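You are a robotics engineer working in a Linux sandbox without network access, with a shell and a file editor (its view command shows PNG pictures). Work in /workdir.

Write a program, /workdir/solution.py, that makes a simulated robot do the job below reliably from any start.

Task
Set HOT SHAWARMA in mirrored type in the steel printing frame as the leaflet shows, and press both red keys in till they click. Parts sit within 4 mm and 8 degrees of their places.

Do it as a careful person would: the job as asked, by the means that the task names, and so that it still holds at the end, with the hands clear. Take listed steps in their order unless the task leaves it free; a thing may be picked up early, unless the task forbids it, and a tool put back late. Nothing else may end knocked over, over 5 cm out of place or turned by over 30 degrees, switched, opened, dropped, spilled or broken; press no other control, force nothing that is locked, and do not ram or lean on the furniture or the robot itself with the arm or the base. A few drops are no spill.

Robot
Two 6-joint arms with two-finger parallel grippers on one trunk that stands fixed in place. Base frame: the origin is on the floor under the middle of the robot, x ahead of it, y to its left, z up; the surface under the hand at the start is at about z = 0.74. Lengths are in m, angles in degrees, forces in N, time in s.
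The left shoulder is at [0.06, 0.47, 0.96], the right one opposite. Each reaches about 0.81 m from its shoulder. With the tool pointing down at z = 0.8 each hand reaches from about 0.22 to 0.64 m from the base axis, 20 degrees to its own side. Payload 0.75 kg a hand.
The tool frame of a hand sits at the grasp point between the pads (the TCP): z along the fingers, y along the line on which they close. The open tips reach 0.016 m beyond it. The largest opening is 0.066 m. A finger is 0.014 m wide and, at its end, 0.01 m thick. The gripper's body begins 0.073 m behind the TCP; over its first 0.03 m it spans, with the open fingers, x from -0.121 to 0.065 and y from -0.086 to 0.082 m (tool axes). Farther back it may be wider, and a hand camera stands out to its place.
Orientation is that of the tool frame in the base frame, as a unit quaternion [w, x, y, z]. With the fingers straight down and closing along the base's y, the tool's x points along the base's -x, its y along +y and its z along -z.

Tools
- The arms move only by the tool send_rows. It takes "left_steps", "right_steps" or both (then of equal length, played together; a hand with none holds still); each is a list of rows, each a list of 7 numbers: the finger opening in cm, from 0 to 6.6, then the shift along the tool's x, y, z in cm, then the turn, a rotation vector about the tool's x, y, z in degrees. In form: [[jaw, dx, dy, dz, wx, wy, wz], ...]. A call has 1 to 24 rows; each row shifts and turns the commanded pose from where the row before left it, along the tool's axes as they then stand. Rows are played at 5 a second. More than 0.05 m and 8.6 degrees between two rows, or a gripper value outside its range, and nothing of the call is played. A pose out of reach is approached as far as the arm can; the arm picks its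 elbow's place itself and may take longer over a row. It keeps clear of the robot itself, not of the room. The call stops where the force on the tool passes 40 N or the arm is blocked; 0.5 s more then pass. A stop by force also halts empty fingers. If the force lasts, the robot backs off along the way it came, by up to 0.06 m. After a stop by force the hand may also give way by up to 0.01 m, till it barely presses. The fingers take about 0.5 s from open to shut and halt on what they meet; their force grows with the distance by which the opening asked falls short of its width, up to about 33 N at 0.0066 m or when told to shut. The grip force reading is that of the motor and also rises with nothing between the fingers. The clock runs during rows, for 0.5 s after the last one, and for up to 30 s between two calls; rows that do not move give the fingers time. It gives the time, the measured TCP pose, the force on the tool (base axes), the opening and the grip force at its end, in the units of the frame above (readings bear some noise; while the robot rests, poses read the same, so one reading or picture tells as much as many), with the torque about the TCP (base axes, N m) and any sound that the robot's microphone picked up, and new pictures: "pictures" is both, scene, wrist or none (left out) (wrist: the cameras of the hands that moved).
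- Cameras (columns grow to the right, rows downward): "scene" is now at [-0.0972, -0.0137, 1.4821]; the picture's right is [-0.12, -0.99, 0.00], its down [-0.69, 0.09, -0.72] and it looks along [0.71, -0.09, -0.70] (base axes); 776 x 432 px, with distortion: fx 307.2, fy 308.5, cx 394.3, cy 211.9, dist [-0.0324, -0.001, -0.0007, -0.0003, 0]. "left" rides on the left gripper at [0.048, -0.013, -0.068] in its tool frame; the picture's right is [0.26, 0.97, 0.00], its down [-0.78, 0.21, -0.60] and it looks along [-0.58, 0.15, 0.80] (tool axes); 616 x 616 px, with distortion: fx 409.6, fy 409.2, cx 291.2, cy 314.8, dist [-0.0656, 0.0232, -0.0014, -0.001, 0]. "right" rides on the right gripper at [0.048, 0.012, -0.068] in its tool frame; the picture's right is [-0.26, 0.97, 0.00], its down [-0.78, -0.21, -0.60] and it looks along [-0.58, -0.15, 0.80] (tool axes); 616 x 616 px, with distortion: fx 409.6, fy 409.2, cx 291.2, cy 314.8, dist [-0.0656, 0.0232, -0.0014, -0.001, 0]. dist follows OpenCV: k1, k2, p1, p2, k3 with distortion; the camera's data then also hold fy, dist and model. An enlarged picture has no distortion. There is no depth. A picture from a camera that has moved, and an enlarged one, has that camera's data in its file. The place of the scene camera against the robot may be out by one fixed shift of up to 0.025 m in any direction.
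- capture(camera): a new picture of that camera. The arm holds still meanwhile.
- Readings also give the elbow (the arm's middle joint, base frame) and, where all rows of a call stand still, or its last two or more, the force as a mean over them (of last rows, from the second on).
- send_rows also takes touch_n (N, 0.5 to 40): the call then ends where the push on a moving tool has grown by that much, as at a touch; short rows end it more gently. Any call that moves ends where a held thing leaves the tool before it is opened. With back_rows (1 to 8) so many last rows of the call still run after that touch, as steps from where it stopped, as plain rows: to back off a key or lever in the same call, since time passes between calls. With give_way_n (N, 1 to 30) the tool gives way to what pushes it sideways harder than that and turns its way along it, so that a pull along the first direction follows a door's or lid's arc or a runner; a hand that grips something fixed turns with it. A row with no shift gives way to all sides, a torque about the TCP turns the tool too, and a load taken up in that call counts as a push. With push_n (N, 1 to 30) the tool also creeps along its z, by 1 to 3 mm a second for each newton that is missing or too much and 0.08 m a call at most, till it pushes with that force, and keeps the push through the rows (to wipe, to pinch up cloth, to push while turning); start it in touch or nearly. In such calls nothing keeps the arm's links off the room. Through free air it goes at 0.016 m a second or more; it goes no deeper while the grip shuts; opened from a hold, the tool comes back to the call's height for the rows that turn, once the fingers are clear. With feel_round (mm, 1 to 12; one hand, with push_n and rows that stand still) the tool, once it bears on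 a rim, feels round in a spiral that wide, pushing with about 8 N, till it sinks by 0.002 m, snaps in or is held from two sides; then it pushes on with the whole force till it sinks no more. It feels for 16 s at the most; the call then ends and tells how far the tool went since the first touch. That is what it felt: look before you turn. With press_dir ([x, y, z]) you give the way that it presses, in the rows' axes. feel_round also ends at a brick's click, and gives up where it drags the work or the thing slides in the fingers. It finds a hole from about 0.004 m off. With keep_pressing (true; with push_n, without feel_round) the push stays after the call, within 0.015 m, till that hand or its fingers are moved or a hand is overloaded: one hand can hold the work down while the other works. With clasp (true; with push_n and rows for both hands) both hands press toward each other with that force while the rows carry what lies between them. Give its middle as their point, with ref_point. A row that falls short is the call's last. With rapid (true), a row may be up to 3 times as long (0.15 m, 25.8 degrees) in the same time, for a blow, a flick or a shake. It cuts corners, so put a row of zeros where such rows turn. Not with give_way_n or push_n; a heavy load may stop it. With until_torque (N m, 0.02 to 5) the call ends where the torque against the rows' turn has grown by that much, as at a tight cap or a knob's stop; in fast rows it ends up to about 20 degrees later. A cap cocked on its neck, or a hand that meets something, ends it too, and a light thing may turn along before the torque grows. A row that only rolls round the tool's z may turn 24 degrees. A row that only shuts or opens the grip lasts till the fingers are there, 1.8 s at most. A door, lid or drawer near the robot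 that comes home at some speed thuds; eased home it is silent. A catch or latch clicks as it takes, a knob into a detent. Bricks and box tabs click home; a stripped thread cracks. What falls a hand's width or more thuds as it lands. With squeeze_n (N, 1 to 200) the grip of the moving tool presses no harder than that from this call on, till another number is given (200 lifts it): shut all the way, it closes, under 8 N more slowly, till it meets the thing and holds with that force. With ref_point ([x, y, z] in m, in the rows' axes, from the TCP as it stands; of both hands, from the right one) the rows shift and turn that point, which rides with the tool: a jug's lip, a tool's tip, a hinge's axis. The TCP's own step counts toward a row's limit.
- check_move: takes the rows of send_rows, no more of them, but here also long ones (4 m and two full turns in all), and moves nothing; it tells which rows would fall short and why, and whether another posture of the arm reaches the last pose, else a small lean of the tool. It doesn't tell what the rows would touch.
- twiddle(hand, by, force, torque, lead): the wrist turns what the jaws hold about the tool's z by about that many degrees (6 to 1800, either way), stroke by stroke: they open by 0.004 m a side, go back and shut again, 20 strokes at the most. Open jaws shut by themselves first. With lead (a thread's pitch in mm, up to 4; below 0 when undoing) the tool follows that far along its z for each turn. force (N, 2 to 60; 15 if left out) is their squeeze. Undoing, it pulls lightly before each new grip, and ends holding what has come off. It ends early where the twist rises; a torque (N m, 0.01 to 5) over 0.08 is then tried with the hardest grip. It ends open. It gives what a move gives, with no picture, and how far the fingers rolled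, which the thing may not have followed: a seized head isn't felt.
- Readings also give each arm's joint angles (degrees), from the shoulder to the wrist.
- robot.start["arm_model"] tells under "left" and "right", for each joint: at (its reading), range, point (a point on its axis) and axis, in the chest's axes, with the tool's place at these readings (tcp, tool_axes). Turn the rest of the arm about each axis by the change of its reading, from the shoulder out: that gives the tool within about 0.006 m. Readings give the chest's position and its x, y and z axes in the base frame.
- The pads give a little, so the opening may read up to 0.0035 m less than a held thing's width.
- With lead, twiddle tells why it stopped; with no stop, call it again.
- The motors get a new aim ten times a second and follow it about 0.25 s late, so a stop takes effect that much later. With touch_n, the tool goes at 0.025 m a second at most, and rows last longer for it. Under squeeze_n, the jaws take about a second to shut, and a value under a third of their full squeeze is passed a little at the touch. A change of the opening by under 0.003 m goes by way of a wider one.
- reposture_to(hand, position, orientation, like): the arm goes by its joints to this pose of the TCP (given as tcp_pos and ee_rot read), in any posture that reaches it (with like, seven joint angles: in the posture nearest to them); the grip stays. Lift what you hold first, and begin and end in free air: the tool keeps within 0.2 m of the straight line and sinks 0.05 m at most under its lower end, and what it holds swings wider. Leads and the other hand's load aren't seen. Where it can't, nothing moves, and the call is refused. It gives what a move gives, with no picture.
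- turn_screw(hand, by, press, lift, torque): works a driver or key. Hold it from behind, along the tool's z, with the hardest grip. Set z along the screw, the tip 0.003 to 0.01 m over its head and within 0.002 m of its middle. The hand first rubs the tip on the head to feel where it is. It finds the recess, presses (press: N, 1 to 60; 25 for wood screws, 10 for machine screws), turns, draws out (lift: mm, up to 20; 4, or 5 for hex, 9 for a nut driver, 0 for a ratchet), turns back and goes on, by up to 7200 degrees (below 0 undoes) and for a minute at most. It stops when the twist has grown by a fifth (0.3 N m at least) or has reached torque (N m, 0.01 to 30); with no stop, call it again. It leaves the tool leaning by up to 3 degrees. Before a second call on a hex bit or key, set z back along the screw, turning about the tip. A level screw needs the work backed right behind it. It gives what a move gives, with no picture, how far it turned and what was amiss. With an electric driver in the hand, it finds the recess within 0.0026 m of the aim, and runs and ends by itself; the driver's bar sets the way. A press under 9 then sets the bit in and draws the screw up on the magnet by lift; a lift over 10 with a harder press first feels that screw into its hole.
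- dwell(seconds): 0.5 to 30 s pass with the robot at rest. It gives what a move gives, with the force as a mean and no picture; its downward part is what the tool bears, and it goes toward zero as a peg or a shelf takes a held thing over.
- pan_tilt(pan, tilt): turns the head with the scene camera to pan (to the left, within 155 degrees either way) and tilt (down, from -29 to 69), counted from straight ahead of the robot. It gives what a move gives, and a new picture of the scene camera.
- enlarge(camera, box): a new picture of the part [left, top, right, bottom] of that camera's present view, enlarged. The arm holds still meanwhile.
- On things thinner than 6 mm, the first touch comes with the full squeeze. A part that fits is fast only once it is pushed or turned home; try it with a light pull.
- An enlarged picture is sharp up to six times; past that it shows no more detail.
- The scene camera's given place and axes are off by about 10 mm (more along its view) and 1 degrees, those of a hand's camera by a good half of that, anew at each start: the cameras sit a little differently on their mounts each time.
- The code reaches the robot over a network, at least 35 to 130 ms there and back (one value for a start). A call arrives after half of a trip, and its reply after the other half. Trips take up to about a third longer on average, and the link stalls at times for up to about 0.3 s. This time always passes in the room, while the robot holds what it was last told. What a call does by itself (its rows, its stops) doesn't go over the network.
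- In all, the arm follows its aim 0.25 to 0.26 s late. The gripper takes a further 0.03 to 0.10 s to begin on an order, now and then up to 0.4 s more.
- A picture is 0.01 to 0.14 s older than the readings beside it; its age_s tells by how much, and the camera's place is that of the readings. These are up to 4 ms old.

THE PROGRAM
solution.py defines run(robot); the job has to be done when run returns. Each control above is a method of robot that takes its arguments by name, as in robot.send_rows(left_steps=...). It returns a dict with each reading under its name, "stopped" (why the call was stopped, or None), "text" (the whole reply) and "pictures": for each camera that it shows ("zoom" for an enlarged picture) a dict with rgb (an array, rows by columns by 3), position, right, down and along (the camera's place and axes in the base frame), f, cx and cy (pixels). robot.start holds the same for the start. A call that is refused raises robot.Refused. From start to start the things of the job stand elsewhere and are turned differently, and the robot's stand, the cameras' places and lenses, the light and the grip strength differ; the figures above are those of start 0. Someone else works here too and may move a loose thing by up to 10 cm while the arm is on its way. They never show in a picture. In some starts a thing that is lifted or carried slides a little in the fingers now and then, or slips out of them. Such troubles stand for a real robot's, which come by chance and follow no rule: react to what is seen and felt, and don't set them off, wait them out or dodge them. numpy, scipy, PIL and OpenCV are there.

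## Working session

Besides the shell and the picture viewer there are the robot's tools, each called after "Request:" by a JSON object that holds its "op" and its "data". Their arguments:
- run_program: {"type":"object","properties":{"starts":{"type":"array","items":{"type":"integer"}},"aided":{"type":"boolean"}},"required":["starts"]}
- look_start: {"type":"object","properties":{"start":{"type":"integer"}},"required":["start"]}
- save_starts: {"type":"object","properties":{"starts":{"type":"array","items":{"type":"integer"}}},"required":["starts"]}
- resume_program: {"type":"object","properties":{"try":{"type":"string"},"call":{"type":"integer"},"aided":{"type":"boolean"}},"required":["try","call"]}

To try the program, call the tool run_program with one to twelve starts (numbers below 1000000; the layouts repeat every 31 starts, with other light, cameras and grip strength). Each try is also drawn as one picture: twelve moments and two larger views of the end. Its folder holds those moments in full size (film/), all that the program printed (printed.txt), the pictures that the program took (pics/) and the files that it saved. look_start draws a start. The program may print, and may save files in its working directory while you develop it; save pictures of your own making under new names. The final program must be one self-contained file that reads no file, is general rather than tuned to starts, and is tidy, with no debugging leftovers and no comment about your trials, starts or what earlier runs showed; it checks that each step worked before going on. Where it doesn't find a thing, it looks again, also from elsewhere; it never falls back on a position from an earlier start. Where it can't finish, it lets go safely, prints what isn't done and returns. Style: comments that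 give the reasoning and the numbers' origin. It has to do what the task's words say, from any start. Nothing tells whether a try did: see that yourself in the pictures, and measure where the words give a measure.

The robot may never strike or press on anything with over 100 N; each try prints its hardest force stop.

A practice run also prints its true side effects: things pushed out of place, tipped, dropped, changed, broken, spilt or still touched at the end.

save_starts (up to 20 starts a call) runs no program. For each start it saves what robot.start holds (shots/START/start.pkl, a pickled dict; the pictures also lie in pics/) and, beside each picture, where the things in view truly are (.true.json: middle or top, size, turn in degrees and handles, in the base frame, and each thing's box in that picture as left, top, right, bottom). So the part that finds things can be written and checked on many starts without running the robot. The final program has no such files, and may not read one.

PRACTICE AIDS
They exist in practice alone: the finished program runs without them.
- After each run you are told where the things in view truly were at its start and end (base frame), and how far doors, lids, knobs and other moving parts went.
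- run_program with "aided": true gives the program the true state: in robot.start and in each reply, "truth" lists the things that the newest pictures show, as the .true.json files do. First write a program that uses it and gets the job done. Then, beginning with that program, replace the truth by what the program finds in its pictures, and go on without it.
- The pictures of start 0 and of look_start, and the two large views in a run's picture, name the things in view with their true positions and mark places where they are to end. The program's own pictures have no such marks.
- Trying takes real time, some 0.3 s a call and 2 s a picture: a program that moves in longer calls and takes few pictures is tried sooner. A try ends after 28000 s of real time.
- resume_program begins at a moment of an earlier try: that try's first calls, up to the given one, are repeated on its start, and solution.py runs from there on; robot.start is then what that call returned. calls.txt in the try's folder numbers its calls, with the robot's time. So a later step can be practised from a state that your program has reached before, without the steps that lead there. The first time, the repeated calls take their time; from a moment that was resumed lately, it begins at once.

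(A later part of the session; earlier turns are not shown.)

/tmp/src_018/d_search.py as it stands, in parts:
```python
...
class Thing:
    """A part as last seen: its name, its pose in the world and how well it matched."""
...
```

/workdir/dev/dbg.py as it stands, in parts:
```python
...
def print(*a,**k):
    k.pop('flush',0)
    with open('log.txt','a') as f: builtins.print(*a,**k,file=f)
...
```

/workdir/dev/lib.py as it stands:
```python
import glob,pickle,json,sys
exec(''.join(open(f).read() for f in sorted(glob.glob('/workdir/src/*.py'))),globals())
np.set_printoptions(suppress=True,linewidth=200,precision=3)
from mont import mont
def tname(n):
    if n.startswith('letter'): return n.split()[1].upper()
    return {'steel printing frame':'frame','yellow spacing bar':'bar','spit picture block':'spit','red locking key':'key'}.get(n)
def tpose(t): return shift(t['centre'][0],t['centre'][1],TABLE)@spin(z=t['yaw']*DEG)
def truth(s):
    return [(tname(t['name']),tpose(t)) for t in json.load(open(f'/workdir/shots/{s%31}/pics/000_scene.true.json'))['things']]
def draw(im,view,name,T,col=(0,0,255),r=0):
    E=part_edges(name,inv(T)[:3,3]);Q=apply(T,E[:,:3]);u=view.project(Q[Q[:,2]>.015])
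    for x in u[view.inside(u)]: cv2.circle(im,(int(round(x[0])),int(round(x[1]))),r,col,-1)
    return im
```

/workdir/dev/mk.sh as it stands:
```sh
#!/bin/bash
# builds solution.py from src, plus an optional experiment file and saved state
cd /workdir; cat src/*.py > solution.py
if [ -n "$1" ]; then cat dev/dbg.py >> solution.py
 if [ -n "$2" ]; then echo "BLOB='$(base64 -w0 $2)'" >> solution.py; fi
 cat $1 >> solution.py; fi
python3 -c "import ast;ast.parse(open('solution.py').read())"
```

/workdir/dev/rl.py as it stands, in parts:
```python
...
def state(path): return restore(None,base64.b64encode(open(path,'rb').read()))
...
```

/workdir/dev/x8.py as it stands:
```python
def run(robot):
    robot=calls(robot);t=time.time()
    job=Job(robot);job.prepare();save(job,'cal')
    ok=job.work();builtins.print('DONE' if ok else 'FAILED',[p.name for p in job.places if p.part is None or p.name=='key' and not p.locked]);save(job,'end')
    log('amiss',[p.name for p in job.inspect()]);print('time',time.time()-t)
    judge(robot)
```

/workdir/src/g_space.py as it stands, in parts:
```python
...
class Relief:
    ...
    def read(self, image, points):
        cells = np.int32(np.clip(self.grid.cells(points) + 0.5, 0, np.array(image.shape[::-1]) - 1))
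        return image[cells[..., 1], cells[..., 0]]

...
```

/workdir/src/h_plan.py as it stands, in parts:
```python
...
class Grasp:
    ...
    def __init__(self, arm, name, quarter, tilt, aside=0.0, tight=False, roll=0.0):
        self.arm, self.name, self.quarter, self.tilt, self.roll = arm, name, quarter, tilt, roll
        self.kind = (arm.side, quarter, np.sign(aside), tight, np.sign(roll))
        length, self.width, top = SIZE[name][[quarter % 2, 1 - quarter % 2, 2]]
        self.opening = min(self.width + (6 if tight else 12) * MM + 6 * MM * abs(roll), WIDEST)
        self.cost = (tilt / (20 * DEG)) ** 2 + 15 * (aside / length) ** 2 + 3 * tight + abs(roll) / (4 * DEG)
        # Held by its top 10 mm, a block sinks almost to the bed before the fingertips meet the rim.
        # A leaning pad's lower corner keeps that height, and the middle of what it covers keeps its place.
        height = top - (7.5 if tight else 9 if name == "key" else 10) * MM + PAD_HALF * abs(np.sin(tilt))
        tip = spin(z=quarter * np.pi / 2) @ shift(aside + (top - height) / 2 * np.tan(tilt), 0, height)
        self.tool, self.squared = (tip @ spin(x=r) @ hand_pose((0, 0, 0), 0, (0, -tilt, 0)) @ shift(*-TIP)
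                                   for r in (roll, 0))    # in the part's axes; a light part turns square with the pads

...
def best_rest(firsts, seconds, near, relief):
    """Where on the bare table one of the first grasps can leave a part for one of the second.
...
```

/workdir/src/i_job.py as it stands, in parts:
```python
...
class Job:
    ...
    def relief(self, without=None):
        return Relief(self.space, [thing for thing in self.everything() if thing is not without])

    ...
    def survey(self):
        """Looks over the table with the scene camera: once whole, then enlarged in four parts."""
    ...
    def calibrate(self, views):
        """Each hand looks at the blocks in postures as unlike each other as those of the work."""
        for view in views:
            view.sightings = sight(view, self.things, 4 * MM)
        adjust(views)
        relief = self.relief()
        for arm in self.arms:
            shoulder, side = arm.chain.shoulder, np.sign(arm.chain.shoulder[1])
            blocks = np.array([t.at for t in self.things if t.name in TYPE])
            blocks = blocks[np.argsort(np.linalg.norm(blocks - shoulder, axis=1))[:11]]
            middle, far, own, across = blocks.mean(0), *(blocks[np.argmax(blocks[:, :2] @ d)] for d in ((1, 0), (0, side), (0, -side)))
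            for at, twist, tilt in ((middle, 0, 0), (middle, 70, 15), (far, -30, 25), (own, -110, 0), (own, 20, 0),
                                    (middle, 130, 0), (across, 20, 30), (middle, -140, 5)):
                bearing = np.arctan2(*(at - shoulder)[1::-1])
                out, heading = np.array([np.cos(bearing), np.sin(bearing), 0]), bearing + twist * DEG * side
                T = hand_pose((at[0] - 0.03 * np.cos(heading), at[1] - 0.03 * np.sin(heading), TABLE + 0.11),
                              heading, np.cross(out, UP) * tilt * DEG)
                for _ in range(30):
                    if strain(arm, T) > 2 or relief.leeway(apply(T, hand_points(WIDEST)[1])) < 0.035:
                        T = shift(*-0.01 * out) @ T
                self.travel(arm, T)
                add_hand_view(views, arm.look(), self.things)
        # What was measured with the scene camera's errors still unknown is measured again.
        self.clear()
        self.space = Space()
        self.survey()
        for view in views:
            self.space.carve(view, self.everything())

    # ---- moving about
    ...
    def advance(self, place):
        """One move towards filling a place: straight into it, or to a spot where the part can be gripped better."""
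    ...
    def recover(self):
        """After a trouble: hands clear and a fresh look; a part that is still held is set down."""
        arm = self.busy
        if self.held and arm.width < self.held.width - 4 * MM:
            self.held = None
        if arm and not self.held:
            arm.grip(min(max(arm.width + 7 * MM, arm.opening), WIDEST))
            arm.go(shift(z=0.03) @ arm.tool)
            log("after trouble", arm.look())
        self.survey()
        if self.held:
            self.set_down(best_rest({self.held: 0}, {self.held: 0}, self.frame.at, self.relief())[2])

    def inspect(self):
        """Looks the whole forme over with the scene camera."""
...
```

```bash
cd /workdir && sed -i 's/height = top - (7.5 if tight else 9 if name == "key" else 10) \* MM/height = top - (7 if tight else 9.5) * MM/; s/# Held by its top 10 mm,/# Held by its top 9.5 mm,/' src/h_plan.py && cd dev && cat > t27.py <<'E'
from rl import *
import time
for f in sys.argv[1:] or sorted(glob.glob('/workdir/runs/018_*/cal.st')):
    job=state(f);print(f)
    def pick(t,g): job.things.remove(t);job.held=g;g.tool=g.squared
    def insert(e): e.place.part=e.place.T;job.held=None
    def set_down(T): job.things.append(Thing(job.held.name,T));job.held=None
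    job.pick,job.insert,job.set_down=pick,insert,set_down
    def log(tag,*a): print(a[0],'%.1f'%a[1],a[2][2]+a[2][-2],int(a[3]),'T'*a[4],round(a[5]),round(a[6]) or '',a[7].round() if np.ndim(a[7]) else '%.1f'%a[7],end=' | ')
    Job.advance.__globals__["log"]=log;t0=time.time()
    for place in job.places:
        for _ in range(3):
            if place.part is None:
                try: job.advance(place)
                except Trouble as t: print(t);break
    print(time.time()-t0)
E
time python3 t27.py
```

```text
/workdir/runs/018_start1/cal.st
bar 0.3 r0 0  0  0.0 | spit 4.2 l2 0  20  2.0 | H 0.5 r0 1  5  0.1 | O 17.7 r3 -1  40  [430. -90.] | O 0.3 r0 1  0  0.0 | T 0.7 r2 1  0  0.0 | spit 0.5 l0 0  5  0.1 | S 5.1 l0 -1  20  2.0 | H 7.3 l2 -1  25  3.2 | A 2.1 l0 -1  15  1.1 | W 0.5 r2 0  0  0.0 | A 2.3 r2 1  15  1.1 | R 11.9 l2 0  30  [510. 170.] | R 0.4 l0 -1  0  0.0 | M 3.2 l0 0  15  1.1 | A 9.2 l1 0  15  [530. 190.] | A 0.3 l0 0  0  0.0 | key 0.9 l2 -1  0  0.0 | key 5.4 r0 1  15  1.1 | 10.917618036270142
/workdir/runs/018_start10/cal.st
bar 0.5 r0 0  0  0.0 | spit 1.9 l2 0  10  0.5 | H 0.3 r0 1  0  0.0 | O 0.3 l0 -1  0  0.0 | T 2.0 r2 1  10  0.5 | spit 0.3 l0 0  0  0.0 | S 8.5 l2 -1  25  3.2 | H 1.3 l2 -1  10  0.5 | A 0.6 l0 -1  5  0.1 | W 17.5 r2 0  25 -20 [ 530. -190.] | W 0.3 r2 0  0  0.0 | A 8.6 r3 0  5  [ 550. -190.] | A 0.5 r2 0  5  0.1 | R 0.5 l2 1  0  0.0 | M 19.3 r1 -1  40  [ 470. -110.] | M 1.8 r2 0  10  0.5 | A 9.5 l2 1  25  3.2 | key 5.4 l0 -1  20  2.0 | key 6.1 l2 -1  20  2.0 | 9.9243323802948
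/workdir/runs/018_start11/cal.st
bar 0.3 r0 0  0  0.0 | spit 0.4 r0 0  0  0.0 | H 4.1 r0 1  20  2.0 | O 4.2 l2 -1  15  1.1 | T 2.4 r0 -1  0  0.0 | spit 0.3 l0 0  0  0.0 | S 0.7 r0 -1  0  0.0 | H 18.6 r0 0  30 -20 [ 470. -150.] | H 0.3 r0 1  0  0.0 | A 0.3 r2 0  0  0.0 | W 0.3 r2 0  0  0.0 | A 0.3 l0 0  0  0.0 | R 0.4 r2 1  0  0.0 | M 8.1 l1 0  0  [390. 190.] | M 0.3 l0 0  0  0.0 | A 4.6 r2 1  15  1.1 | key 1.9 r0 1  5  0.1 | key 12.0 l3 0  30  [470.  90.] | key 0.9 l2 -1  0  0.0 | 8.175967454910278
/workdir/runs/018_start13/cal.st
bar 1.3 r2 0  0  0.0 | spit 4.0 r0 0  15  1.1 | H 1.1 r0 1  -10  0.5 | O 1.1 r0 1  10  0.5 | T 0.6 r2 1  0  0.0 | spit 10.8 l2 0  15  [370. -30.] | spit 0.3 r2 0  0  0.0 | S 0.5 r0 -1  0  0.0 | H 1.3 r0 1  5  0.1 | A 0.3 r2 0  0  0.0 | W 17.4 l1 0  25 20 [430. -50.] | W 0.4 r2 0  0  0.0 | A 2.8 r2 0  5  0.1 | R 0.4 r2 1  0  0.0 | M 0.3 r2 0  0  0.0 | A 9.3 r3 0  15  [450. -90.] | A 0.3 r2 0  0  0.0 | key 0.9 r0 1  0  0.0 | key 19.0 r2 0  35 10 [ 510. -150.] | key 0.9 r0 1  0  0.0 | 7.992691278457642
/workdir/runs/018_start14/cal.st
bar 0.3 r0 0  0  0.0 | spit 1.0 l2 0  5  0.1 | H 0.3 r0 1  0  0.0 | O 0.4 r0 1  0  0.0 | T 0.6 l0 -1  0  0.0 | spit 2.4 l0 0  -15  1.1 | S 3.1 r0 -1  10  0.5 | H 6.7 r0 1  25  3.2 | A 0.7 l0 0  0  0.0 | W 7.7 r2 0  -10  0.5 | A 1.1 r2 1  10  0.5 | R 0.4 l0 -1  0  0.0 | M 8.3 l3 0  5  [290. 290.] | M 0.3 l0 0  0  0.0 | A 17.8 l3 -1  45  [490. 110.] | A 0.4 l0 0  0  0.0 | key 0.9 l2 -1  0  0.0 | key 0.9 l0 -1  0  0.0 | 8.163007736206055
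/workdir/runs/018_start2/cal.st
bar 0.3 r0 0  0  0.0 | spit 0.3 r2 0  0  0.0 | H 0.3 r0 -1  0  0.0 | O 0.3 r0 -1  0  0.0 | T 15.5 r1 0  30 10 [430. -70.] | T 0.6 r2 1  0  0.0 | spit 10.5 r1 0  25  [ 530. -230.] | spit 0.3 r2 0  0  0.0 | S 0.5 r0 -1  0  0.0 | H 3.3 r0 1  5  0.1 | A 0.9 r0 -1  5  0.1 | W 4.0 r2 0  -15  1.1 | A 2.7 r2 1  10  0.5 | R 10.1 l0 0  15  [390. -30.] | R 0.4 r2 1  0  0.0 | M 1.5 r2 0  -5  0.1 | A 9.9 l3 0  20  [390. -30.] | A 0.3 r2 0  0  0.0 | key 0.9 r0 1  0  0.0 | key 4.3 l0 -1  15  1.1 | 11.74271011352539
/workdir/runs/018_start5/cal.st
bar 1.4 r0 0  10  0.5 | spit 0.6 l2 0  0  0.0 | H 0.6 l2 -1  5  0.1 | O 0.3 l0 -1  0  0.0 | T 0.6 l0 -1  0  0.0 | spit 13.9 r2 0  35  6.2 | S 0.5 r0 -1  0  0.0 | H 8.7 r1 0  5  [ 330. -130.] | H 0.3 r0 1  0  0.0 | A 0.5 r2 0  5  0.1 | W 2.4 r0 0  -5  0.1 | A 8.2 l1 0  0  [470. 290.] | A 0.3 l0 0  0  0.0 | R 8.2 r2 1  10  3.5 | M 0.3 l0 0  0  0.0 | A 9.1 l2 1  25  3.2 | key 1.1 l2 -1  0  0.0 | key 4.2 l2 -1  15  1.1 | 11.542613744735718
/workdir/runs/018_start6/cal.st
bar 0.3 r0 0  0  0.0 | spit 7.2 l2 0  25  3.2 | H 3.1 l0 -1  15  1.1 | O 2.4 l0 -1  15  1.1 | T 0.6 r2 1  0  0.0 | spit 0.3 l0 0  0  0.0 | S 9.3 l2 -1  30  4.6 | H 16.1 r2 0  30 10 [ 510. -150.] | H 0.3 r0 1  0  0.0 | A 0.3 r2 0  0  0.0 | W 11.2 r0 0  25  3.2 | A 1.3 l0 -1  5  0.1 | R 2.4 r0 -1  5  0.1 | M 10.0 l1 0  20  [490. 110.] | M 0.4 l0 0  0  0.0 | A 3.6 l2 0  0  0.0 | key 0.9 l0 -1  0  0.0 | key 1.2 l2 -1  5  0.1 | 8.903193473815918
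real	1m19.590s
user	1m18.356s
sys	0m0.744s
```

```bash
cd /workdir && cat > dev/sub.py <<'E'
def sub(p,*pairs):
    p='/workdir/src/'+p;s=open(p).read()
    for a,b in pairs:
        assert s.count(a)==1,(p,a,s.count(a))
        s=s.replace(a,b)
    open(p,'w').write(s)
def cut(p,a,b,new):
    p='/workdir/src/'+p;s=open(p).read();i=s.index(a);j=s.index(b,i) if b else len(s)
    open(p,'w').write(s[:i]+new+s[j:])
E
cd dev && python3 - <<'E'
from sub import *
sub('i_job.py',('''        self.survey()
        if self.held:
            self.set_down(best_rest({self.held: 0}, {self.held: 0}, self.frame.at, self.relief())[2])
''','''        if self.held:
            self.set_down(best_rest({self.held: 0}, {self.held: 0}, self.frame.at, self.relief())[2])
        self.survey()
'''))
E
cd ..; dev/mk.sh dev/x8.py
```

```text
(no output)
```

Request:
{"op": "run_program", "data": {"starts": [5,6,10,11,14,15], "aided": true}}

```text
start 5: the program ran to its end; ended at 824 s after 494 calls; force stops 0; side effects: none; picture: runs/021_start5/film.png
truly, at the start (base frame, m): steel printing frame middle [0.324, 0.061, 0.749], turned -90.0 degrees; yellow spacing bar middle [0.343, -0.103, 0.746], turned -4.0 degrees; spit picture block middle [0.578, -0.004, 0.752], turned -146.0 degrees; letter h block middle [0.584, 0.228, 0.752], turned 129.0 degrees; letter o block middle [0.52, 0.207, 0.752], turned 56.0 degrees; letter t block middle [0.417, 0.067, 0.752], turned -61.0 degrees; spit picture block middle [0.299, 0.228, 0.752], turned -80.0 degrees; letter s block middle [0.385, -0.19, 0.752], turned 106.0 degrees; letter h block middle [0.243, -0.176, 0.752], turned 99.0 degrees; letter a block middle [0.565, 0.065, 0.752], turned 101.0 degrees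; letter w block middle [0.325, -0.186, 0.752], turned 69.0 degrees; letter a block middle [0.476, -0.135, 0.752], turned -9.0 degrees; letter r block middle [0.524, -0.184, 0.752], turned 179.0 degrees; letter m block middle [0.451, 0.128, 0.752], turned -167.0 degrees; letter a block middle [0.456, 0.311, 0.752], turned -174.0 degrees; red locking key middle [0.472, 0.079, 0.75], turned -98.0 degrees
truly, at the end (base frame, m): steel printing frame middle [0.325, 0.06, 0.749], turned -90.0 degrees; yellow spacing bar middle [0.325, 0.06, 0.752], turned -90.0 degrees; spit picture block middle [0.348, 0.106, 0.758], turned -90.0 degrees; letter h block middle [0.348, 0.036, 0.758], turned 90.0 degrees; letter o block middle [0.348, 0.054, 0.758], turned -90.0 degrees; letter t block middle [0.348, 0.071, 0.758], turned -90.0 degrees; spit picture block middle [0.348, -0.001, 0.758], turned 90.0 degrees; letter s block middle [0.301, -0.02, 0.758], turned 90.0 degrees; letter h block middle [0.301, -0.003, 0.758], turned 90.0 degrees; letter a block middle [0.302, 0.123, 0.758], turned -90.0 degrees; letter w block middle [0.301, 0.039, 0.758], turned -90.0 degrees; letter a block middle [0.301, 0.016, 0.758], turned -90.0 degrees; letter r block middle [0.302, 0.081, 0.758], turned -90.0 degrees; letter m block middle [0.301, 0.101, 0.758], turned -90.0 degrees; letter a block middle [0.301, 0.062, 0.758], turned -90.0 degrees; red locking key middle [0.348, 0.142, 0.756], turned -90.0 degrees
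DONE []

start 6: the program ran to its end; ended at 810 s after 500 calls; force stops 0; side effects: none; picture: runs/021_start6/film.png
truly, at the start (base frame, m): steel printing frame middle [0.29, -0.069, 0.749], turned -90.0 degrees; yellow spacing bar middle [0.392, -0.127, 0.746], turned 85.0 degrees; spit picture block middle [0.392, 0.13, 0.752], turned -103.0 degrees; letter h block middle [0.607, -0.076, 0.752], turned -8.0 degrees; letter o block middle [0.453, 0.029, 0.752], turned 10.0 degrees; letter t block middle [0.479, -0.247, 0.752], turned 97.0 degrees; spit picture block middle [0.574, 0.278, 0.752], turned 50.0 degrees; letter s block middle [0.312, 0.151, 0.752], turned -165.0 degrees; letter h block middle [0.296, 0.206, 0.752], turned -148.0 degrees; letter a block middle [0.454, 0.081, 0.752], turned -75.0 degrees; letter w block middle [0.606, -0.134, 0.752], turned 78.0 degrees; letter a block middle [0.418, -0.273, 0.752], turned -109.0 degrees; letter r block middle [0.575, -0.26, 0.752], turned 3.0 degrees; letter m block middle [0.606, 0.183, 0.752], turned -141.0 degrees; letter a block middle [0.253, 0.123, 0.752], turned 128.0 degrees; red locking key middle [0.399, 0.068, 0.75], turned -159.0 degrees
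truly, at the end (base frame, m): steel printing frame middle [0.29, -0.07, 0.749], turned -89.0 degrees; yellow spacing bar middle [0.29, -0.07, 0.752], turned 91.0 degrees; spit picture block middle [0.314, -0.131, 0.758], turned 91.0 degrees; letter h block middle [0.268, -0.134, 0.758], turned 91.0 degrees; letter o block middle [0.314, -0.076, 0.758], turned -89.0 degrees; letter t block middle [0.314, -0.059, 0.758], turned -89.0 degrees; spit picture block middle [0.313, -0.024, 0.758], turned -90.0 degrees; letter s block middle [0.268, -0.151, 0.758], turned -89.0 degrees; letter h block middle [0.314, -0.095, 0.758], turned 91.0 degrees; letter a block middle [0.267, -0.068, 0.758], turned -89.0 degrees; letter w block middle [0.267, -0.092, 0.758], turned -89.0 degrees; letter a block middle [0.268, -0.115, 0.758], turned -89.0 degrees; letter r block middle [0.267, -0.05, 0.758], turned -89.0 degrees; letter m block middle [0.266, -0.029, 0.758], turned -89.0 degrees; letter a block middle [0.266, -0.007, 0.758], turned -89.0 degrees; red locking key middle [0.313, 0.012, 0.756], turned 90.0 degrees
DONE []

start 10: the program ran to its end; ended at 767 s after 450 calls; force stops 0; side effects: none; picture: runs/021_start10/film.png
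truly, at the start (base frame, m): steel printing frame middle [0.345, 0.011, 0.749], turned -99.0 degrees; yellow spacing bar middle [0.448, -0.173, 0.746], turned -178.0 degrees; spit picture block middle [0.48, 0.072, 0.752], turned 130.0 degrees; letter h block middle [0.383, -0.225, 0.752], turned 76.0 degrees; letter o block middle [0.542, 0.222, 0.752], turned -75.0 degrees; letter t block middle [0.544, -0.114, 0.752], turned -157.0 degrees; spit picture block middle [0.463, 0.231, 0.752], turned -17.0 degrees; letter s block middle [0.639, 0.112, 0.752], turned -33.0 degrees; letter h block middle [0.534, 0.157, 0.752], turned 127.0 degrees; letter a block middle [0.383, 0.181, 0.752], turned -74.0 degrees; letter w block middle [0.668, -0.153, 0.752], turned -113.0 degrees; letter a block middle [0.571, -0.22, 0.752], turned 54.0 degrees; letter r block middle [0.468, 0.143, 0.752], turned 144.0 degrees; letter m block middle [0.63, -0.057, 0.752], turned -33.0 degrees; letter a block middle [0.592, 0.113, 0.752], turned 93.0 degrees; red locking key middle [0.645, 0.229, 0.75], turned -162.0 degrees
truly, at the end (base frame, m): steel printing frame middle [0.345, 0.01, 0.749], turned -99.0 degrees; yellow spacing bar middle [0.345, 0.01, 0.752], turned -99.0 degrees; spit picture block middle [0.359, -0.054, 0.758], turned 81.0 degrees; letter h block middle [0.312, -0.049, 0.758], turned 81.0 degrees; letter o block middle [0.368, 0.0, 0.758], turned 81.0 degrees; letter t block middle [0.37, 0.017, 0.758], turned -99.0 degrees; spit picture block middle [0.376, 0.052, 0.758], turned -99.0 degrees; letter s block middle [0.31, -0.066, 0.758], turned -99.0 degrees; letter h block middle [0.365, -0.018, 0.758], turned 81.0 degrees; letter a block middle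 [0.315, -0.031, 0.758], turned -99.0 degrees; letter w block middle [0.319, -0.007, 0.758], turned -99.0 degrees; letter a block middle [0.323, 0.016, 0.758], turned -99.0 degrees; letter r block middle [0.326, 0.034, 0.758], turned -99.0 degrees; letter m block middle [0.329, 0.054, 0.758], turned -99.0 degrees; letter a block middle [0.332, 0.076, 0.758], turned -99.0 degrees; red locking key middle [0.381, 0.087, 0.756], turned 81.0 degrees
DONE []

start 11: the program ran to its end; ended at 796 s after 471 calls; force stops 1, the hardest at 48 N; side effects: none; picture: runs/021_start11/film.png
truly, at the start (base frame, m): steel printing frame middle [0.285, -0.039, 0.749], turned -89.0 degrees; yellow spacing bar middle [0.32, -0.253, 0.746], turned 2.0 degrees; spit picture block middle [0.446, -0.181, 0.752], turned 178.0 degrees; letter h block middle [0.522, -0.034, 0.752], turned -140.0 degrees; letter o block middle [0.612, 0.204, 0.752], turned -74.0 degrees; letter t block middle [0.463, -0.269, 0.752], turned 24.0 degrees; spit picture block middle [0.32, 0.177, 0.752], turned -116.0 degrees; letter s block middle [0.441, -0.054, 0.752], turned 9.0 degrees; letter h block middle [0.605, -0.04, 0.752], turned 76.0 degrees; letter a block middle [0.468, 0.0, 0.752], turned -166.0 degrees; letter w block middle [0.379, -0.083, 0.752], turned 158.0 degrees; letter a block middle [0.52, -0.235, 0.752], turned -133.0 degrees; letter r block middle [0.308, -0.183, 0.752], turned 147.0 degrees; letter m block middle [0.405, 0.203, 0.752], turned -167.0 degrees; letter a block middle [0.377, 0.076, 0.752], turned -38.0 degrees; red locking key middle [0.412, -0.011, 0.75], turned 110.0 degrees
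truly, at the end (base frame, m): steel printing frame middle [0.285, -0.039, 0.749], turned -89.0 degrees; yellow spacing bar middle [0.285, -0.04, 0.752], turned 91.0 degrees; spit picture block middle [0.309, -0.1, 0.758], turned 91.0 degrees; letter h block middle [0.309, -0.064, 0.758], turned -89.0 degrees; letter o block middle [0.309, -0.045, 0.758], turned -89.0 degrees; letter t block middle [0.308, -0.028, 0.758], turned -89.0 degrees; spit picture block middle [0.308, 0.007, 0.758], turned -89.0 degrees; letter s block middle [0.263, -0.121, 0.758], turned 91.0 degrees; letter h block middle [0.263, -0.104, 0.758], turned 91.0 degrees; letter a block middle [0.261, 0.023, 0.758], turned -89.0 degrees; letter w block middle [0.262, -0.061, 0.758], turned -89.0 degrees; letter a block middle [0.262, -0.085, 0.758], turned -89.0 degrees; letter r block middle [0.261, -0.019, 0.758], turned -89.0 degrees; letter m block middle [0.261, 0.001, 0.758], turned -89.0 degrees; letter a block middle [0.262, -0.038, 0.758], turned -89.0 degrees; red locking key middle [0.307, 0.043, 0.756], turned 90.0 degrees
DONE []

start 14: the program ran to its end; ended at 814 s after 483 calls; force stops 0; side effects: none; picture: runs/021_start14/film.png
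truly, at the start (base frame, m): steel printing frame middle [0.304, 0.017, 0.749], turned -92.0 degrees; yellow spacing bar middle [0.316, -0.159, 0.746], turned -3.0 degrees; spit picture block middle [0.499, 0.047, 0.752], turned 98.0 degrees; letter h block middle [0.411, -0.111, 0.752], turned -2.0 degrees; letter o block middle [0.484, -0.111, 0.752], turned -99.0 degrees; letter t block middle [0.362, 0.159, 0.752], turned 52.0 degrees; spit picture block middle [0.456, 0.129, 0.752], turned -9.0 degrees; letter s block middle [0.491, -0.058, 0.752], turned 105.0 degrees; letter h block middle [0.602, -0.099, 0.752], turned -143.0 degrees; letter a block middle [0.599, 0.282, 0.752], turned -133.0 degrees; letter w block middle [0.617, -0.193, 0.752], turned 52.0 degrees; letter a block middle [0.419, -0.006, 0.752], turned -100.0 degrees; letter r block middle [0.528, 0.261, 0.752], turned -56.0 degrees; letter m block middle [0.247, 0.274, 0.752], turned -84.0 degrees; letter a block middle [0.616, 0.024, 0.752], turned 73.0 degrees; red locking key middle [0.5, 0.217, 0.75], turned -76.0 degrees
truly, at the end (base frame, m): steel printing frame middle [0.304, 0.017, 0.749], turned -92.0 degrees; yellow spacing bar middle [0.305, 0.017, 0.752], turned -92.0 degrees; spit picture block middle [0.33, 0.062, 0.758], turned -92.0 degrees; letter h block middle [0.327, -0.008, 0.758], turned 88.0 degrees; letter o block middle [0.328, 0.01, 0.758], turned -92.0 degrees; letter t block middle [0.328, 0.027, 0.758], turned -92.0 degrees; spit picture block middle [0.325, -0.045, 0.758], turned 88.0 degrees; letter s block middle [0.278, -0.063, 0.758], turned 88.0 degrees; letter h block middle [0.278, -0.046, 0.758], turned -92.0 degrees; letter a block middle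 [0.28, -0.027, 0.758], turned -92.0 degrees; letter w block middle [0.28, -0.004, 0.758], turned -92.0 degrees; letter a block middle [0.281, 0.02, 0.758], turned -92.0 degrees; letter r block middle [0.282, 0.038, 0.758], turned -92.0 degrees; letter m block middle [0.283, 0.059, 0.758], turned -92.0 degrees; letter a block middle [0.283, 0.081, 0.758], turned -92.0 degrees; red locking key middle [0.284, 0.1, 0.756], turned 88.0 degrees
DONE []

start 15: the program ran to its end; ended at 864 s after 517 calls; force stops 0; side effects: none; picture: runs/021_start15/film.png
truly, at the start (base frame, m): steel printing frame middle [0.268, -0.059, 0.749], turned -88.0 degrees; yellow spacing bar middle [0.367, -0.207, 0.746], turned 2.0 degrees; spit picture block middle [0.465, -0.269, 0.752], turned -86.0 degrees; letter h block middle [0.427, 0.01, 0.752], turned 86.0 degrees; letter o block middle [0.257, 0.118, 0.752], turned -127.0 degrees; letter t block middle [0.601, -0.255, 0.752], turned 54.0 degrees; spit picture block middle [0.337, 0.117, 0.752], turned -146.0 degrees; letter s block middle [0.596, -0.169, 0.752], turned 8.0 degrees; letter h block middle [0.446, 0.082, 0.752], turned -135.0 degrees; letter a block middle [0.539, -0.013, 0.752], turned 179.0 degrees; letter w block middle [0.451, -0.055, 0.752], turned -47.0 degrees; letter a block middle [0.405, -0.147, 0.752], turned 73.0 degrees; letter r block middle [0.504, 0.047, 0.752], turned 79.0 degrees; letter m block middle [0.598, -0.104, 0.752], turned -131.0 degrees; letter a block middle [0.477, 0.192, 0.752], turned 31.0 degrees; red locking key middle [0.361, -0.089, 0.75], turned 136.0 degrees
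truly, at the end (base frame, m): steel printing frame middle [0.268, -0.059, 0.749], turned -88.0 degrees; yellow spacing bar middle [0.269, -0.059, 0.752], turned 92.0 degrees; spit picture block middle [0.295, -0.12, 0.758], turned 92.0 degrees; letter h block middle [0.248, -0.124, 0.758], turned 92.0 degrees; letter o block middle [0.292, -0.065, 0.758], turned -88.0 degrees; letter t block middle [0.292, -0.048, 0.758], turned -88.0 degrees; spit picture block middle [0.29, -0.012, 0.758], turned -88.0 degrees; letter s block middle [0.249, -0.141, 0.758], turned 92.0 degrees; letter h block middle [0.293, -0.083, 0.758], turned 92.0 degrees; letter a block middle [0.243, 0.003, 0.758], turned -87.0 degrees; letter w block middle [0.246, -0.082, 0.758], turned -88.0 degrees; letter a block middle [0.247, -0.105, 0.758], turned -88.0 degrees; letter r block middle [0.245, -0.04, 0.758], turned -88.0 degrees; letter m block middle [0.244, -0.019, 0.758], turned -88.0 degrees; letter a block middle [0.245, -0.058, 0.758], turned -88.0 degrees; red locking key middle [0.289, 0.023, 0.756], turned 92.0 degrees
DONE []
```

```bash
cd /workdir; for d in runs/021_*; do echo "=== $d"; grep -nE "TROUBLE|JUDGE|amiss|^miss|^grip|^time|^saved" $d/log.txt | cut -c1-170 | head -24; done
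```

```text
=== runs/021_start10
5:saved cal call 55
71:grip 0.4
82:TROUBLE the A is not where it was [ 567.  -216.1  808.1]
141:amiss []
148:saved end call 446
163:amiss []
164:time 1427.4562842845917
165:JUDGE ['key [-1.9 47.1  0. ] 0']
=== runs/021_start11
5:saved cal call 55
8:TROUBLE stopped in row 1 (right hand): the force on the tool passed its limit at 48 N (the readings are from after the stop); the commanded pose is now the measured one
63:grip -0.7
144:amiss []
152:saved end call 467
167:amiss []
168:time 1439.8572390079498
169:JUDGE ['key [-1.8 47.  -0. ] -1']
=== runs/021_start14
5:saved cal call 55
66:TROUBLE the A is not where it was [601.3 291.  807.8]
79:miss [-3.2 -1.2 -3.1] [-0.1  1.4  1.1] [ 25.9  66.6  35.5   1.9  70.2 152.9]
80:TROUBLE the fingers do not get down beside the W [ 615.  -190.8  765.9]
149:amiss []
155:saved end call 479
170:amiss []
171:time 1503.6345517635345
172:JUDGE ['key [ -2.5 -46.5   0. ] 0', 'key [-2.5  0.7  0. ] 0']
=== runs/021_start15
5:saved cal call 55
25:TROUBLE the H is not where it was [445.4  81.6 807.9]
59:miss [-2.1  0.8 -2.5] [-0.2 -1.   0.3] [30.4 58.5 52.3 -4.6 58.1 26.4]
60:TROUBLE the fingers do not get down beside the S [ 594.5 -167.7  766. ]
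111:grip -0.5
122:grip -0.8
158:amiss []
165:saved end call 513
180:amiss []
181:time 1581.2661197185516
182:JUDGE ['key [-1.4 47.4  0. ] 0']
=== runs/021_start5
5:saved cal call 55
51:TROUBLE the spit does not sit right [346.7 101.  813.2]
112:miss [ 2.1 -1.2  4.1] [-4.3  3.4  0.9] [ 32.6  64.2  42.1  22.6  57.5 -56.7]
113:TROUBLE the fingers do not get down beside the A [568.4  72.3 773.8]
151:amiss []
156:saved end call 490
171:amiss []
172:time 1495.9821853637695
173:JUDGE ['key [-2.2 -0.6  0. ] 0', 'key [-2.2 46.6  0. ] 0']
=== runs/021_start6
5:saved cal call 55
62:miss [1.7 2.2 5.2] [-1.  -1.  -0.7] [ 40.1  63.5  45.2 -20.6  45.7  62.8]
63:TROUBLE the fingers do not get down beside the H [605.8 -78.3 774.4]
69:grip -1.3
147:amiss []
153:saved end call 496
168:amiss []
169:time 1500.1873066425323
170:JUDGE ['key [-1.8 48.  -0. ] -1']
```

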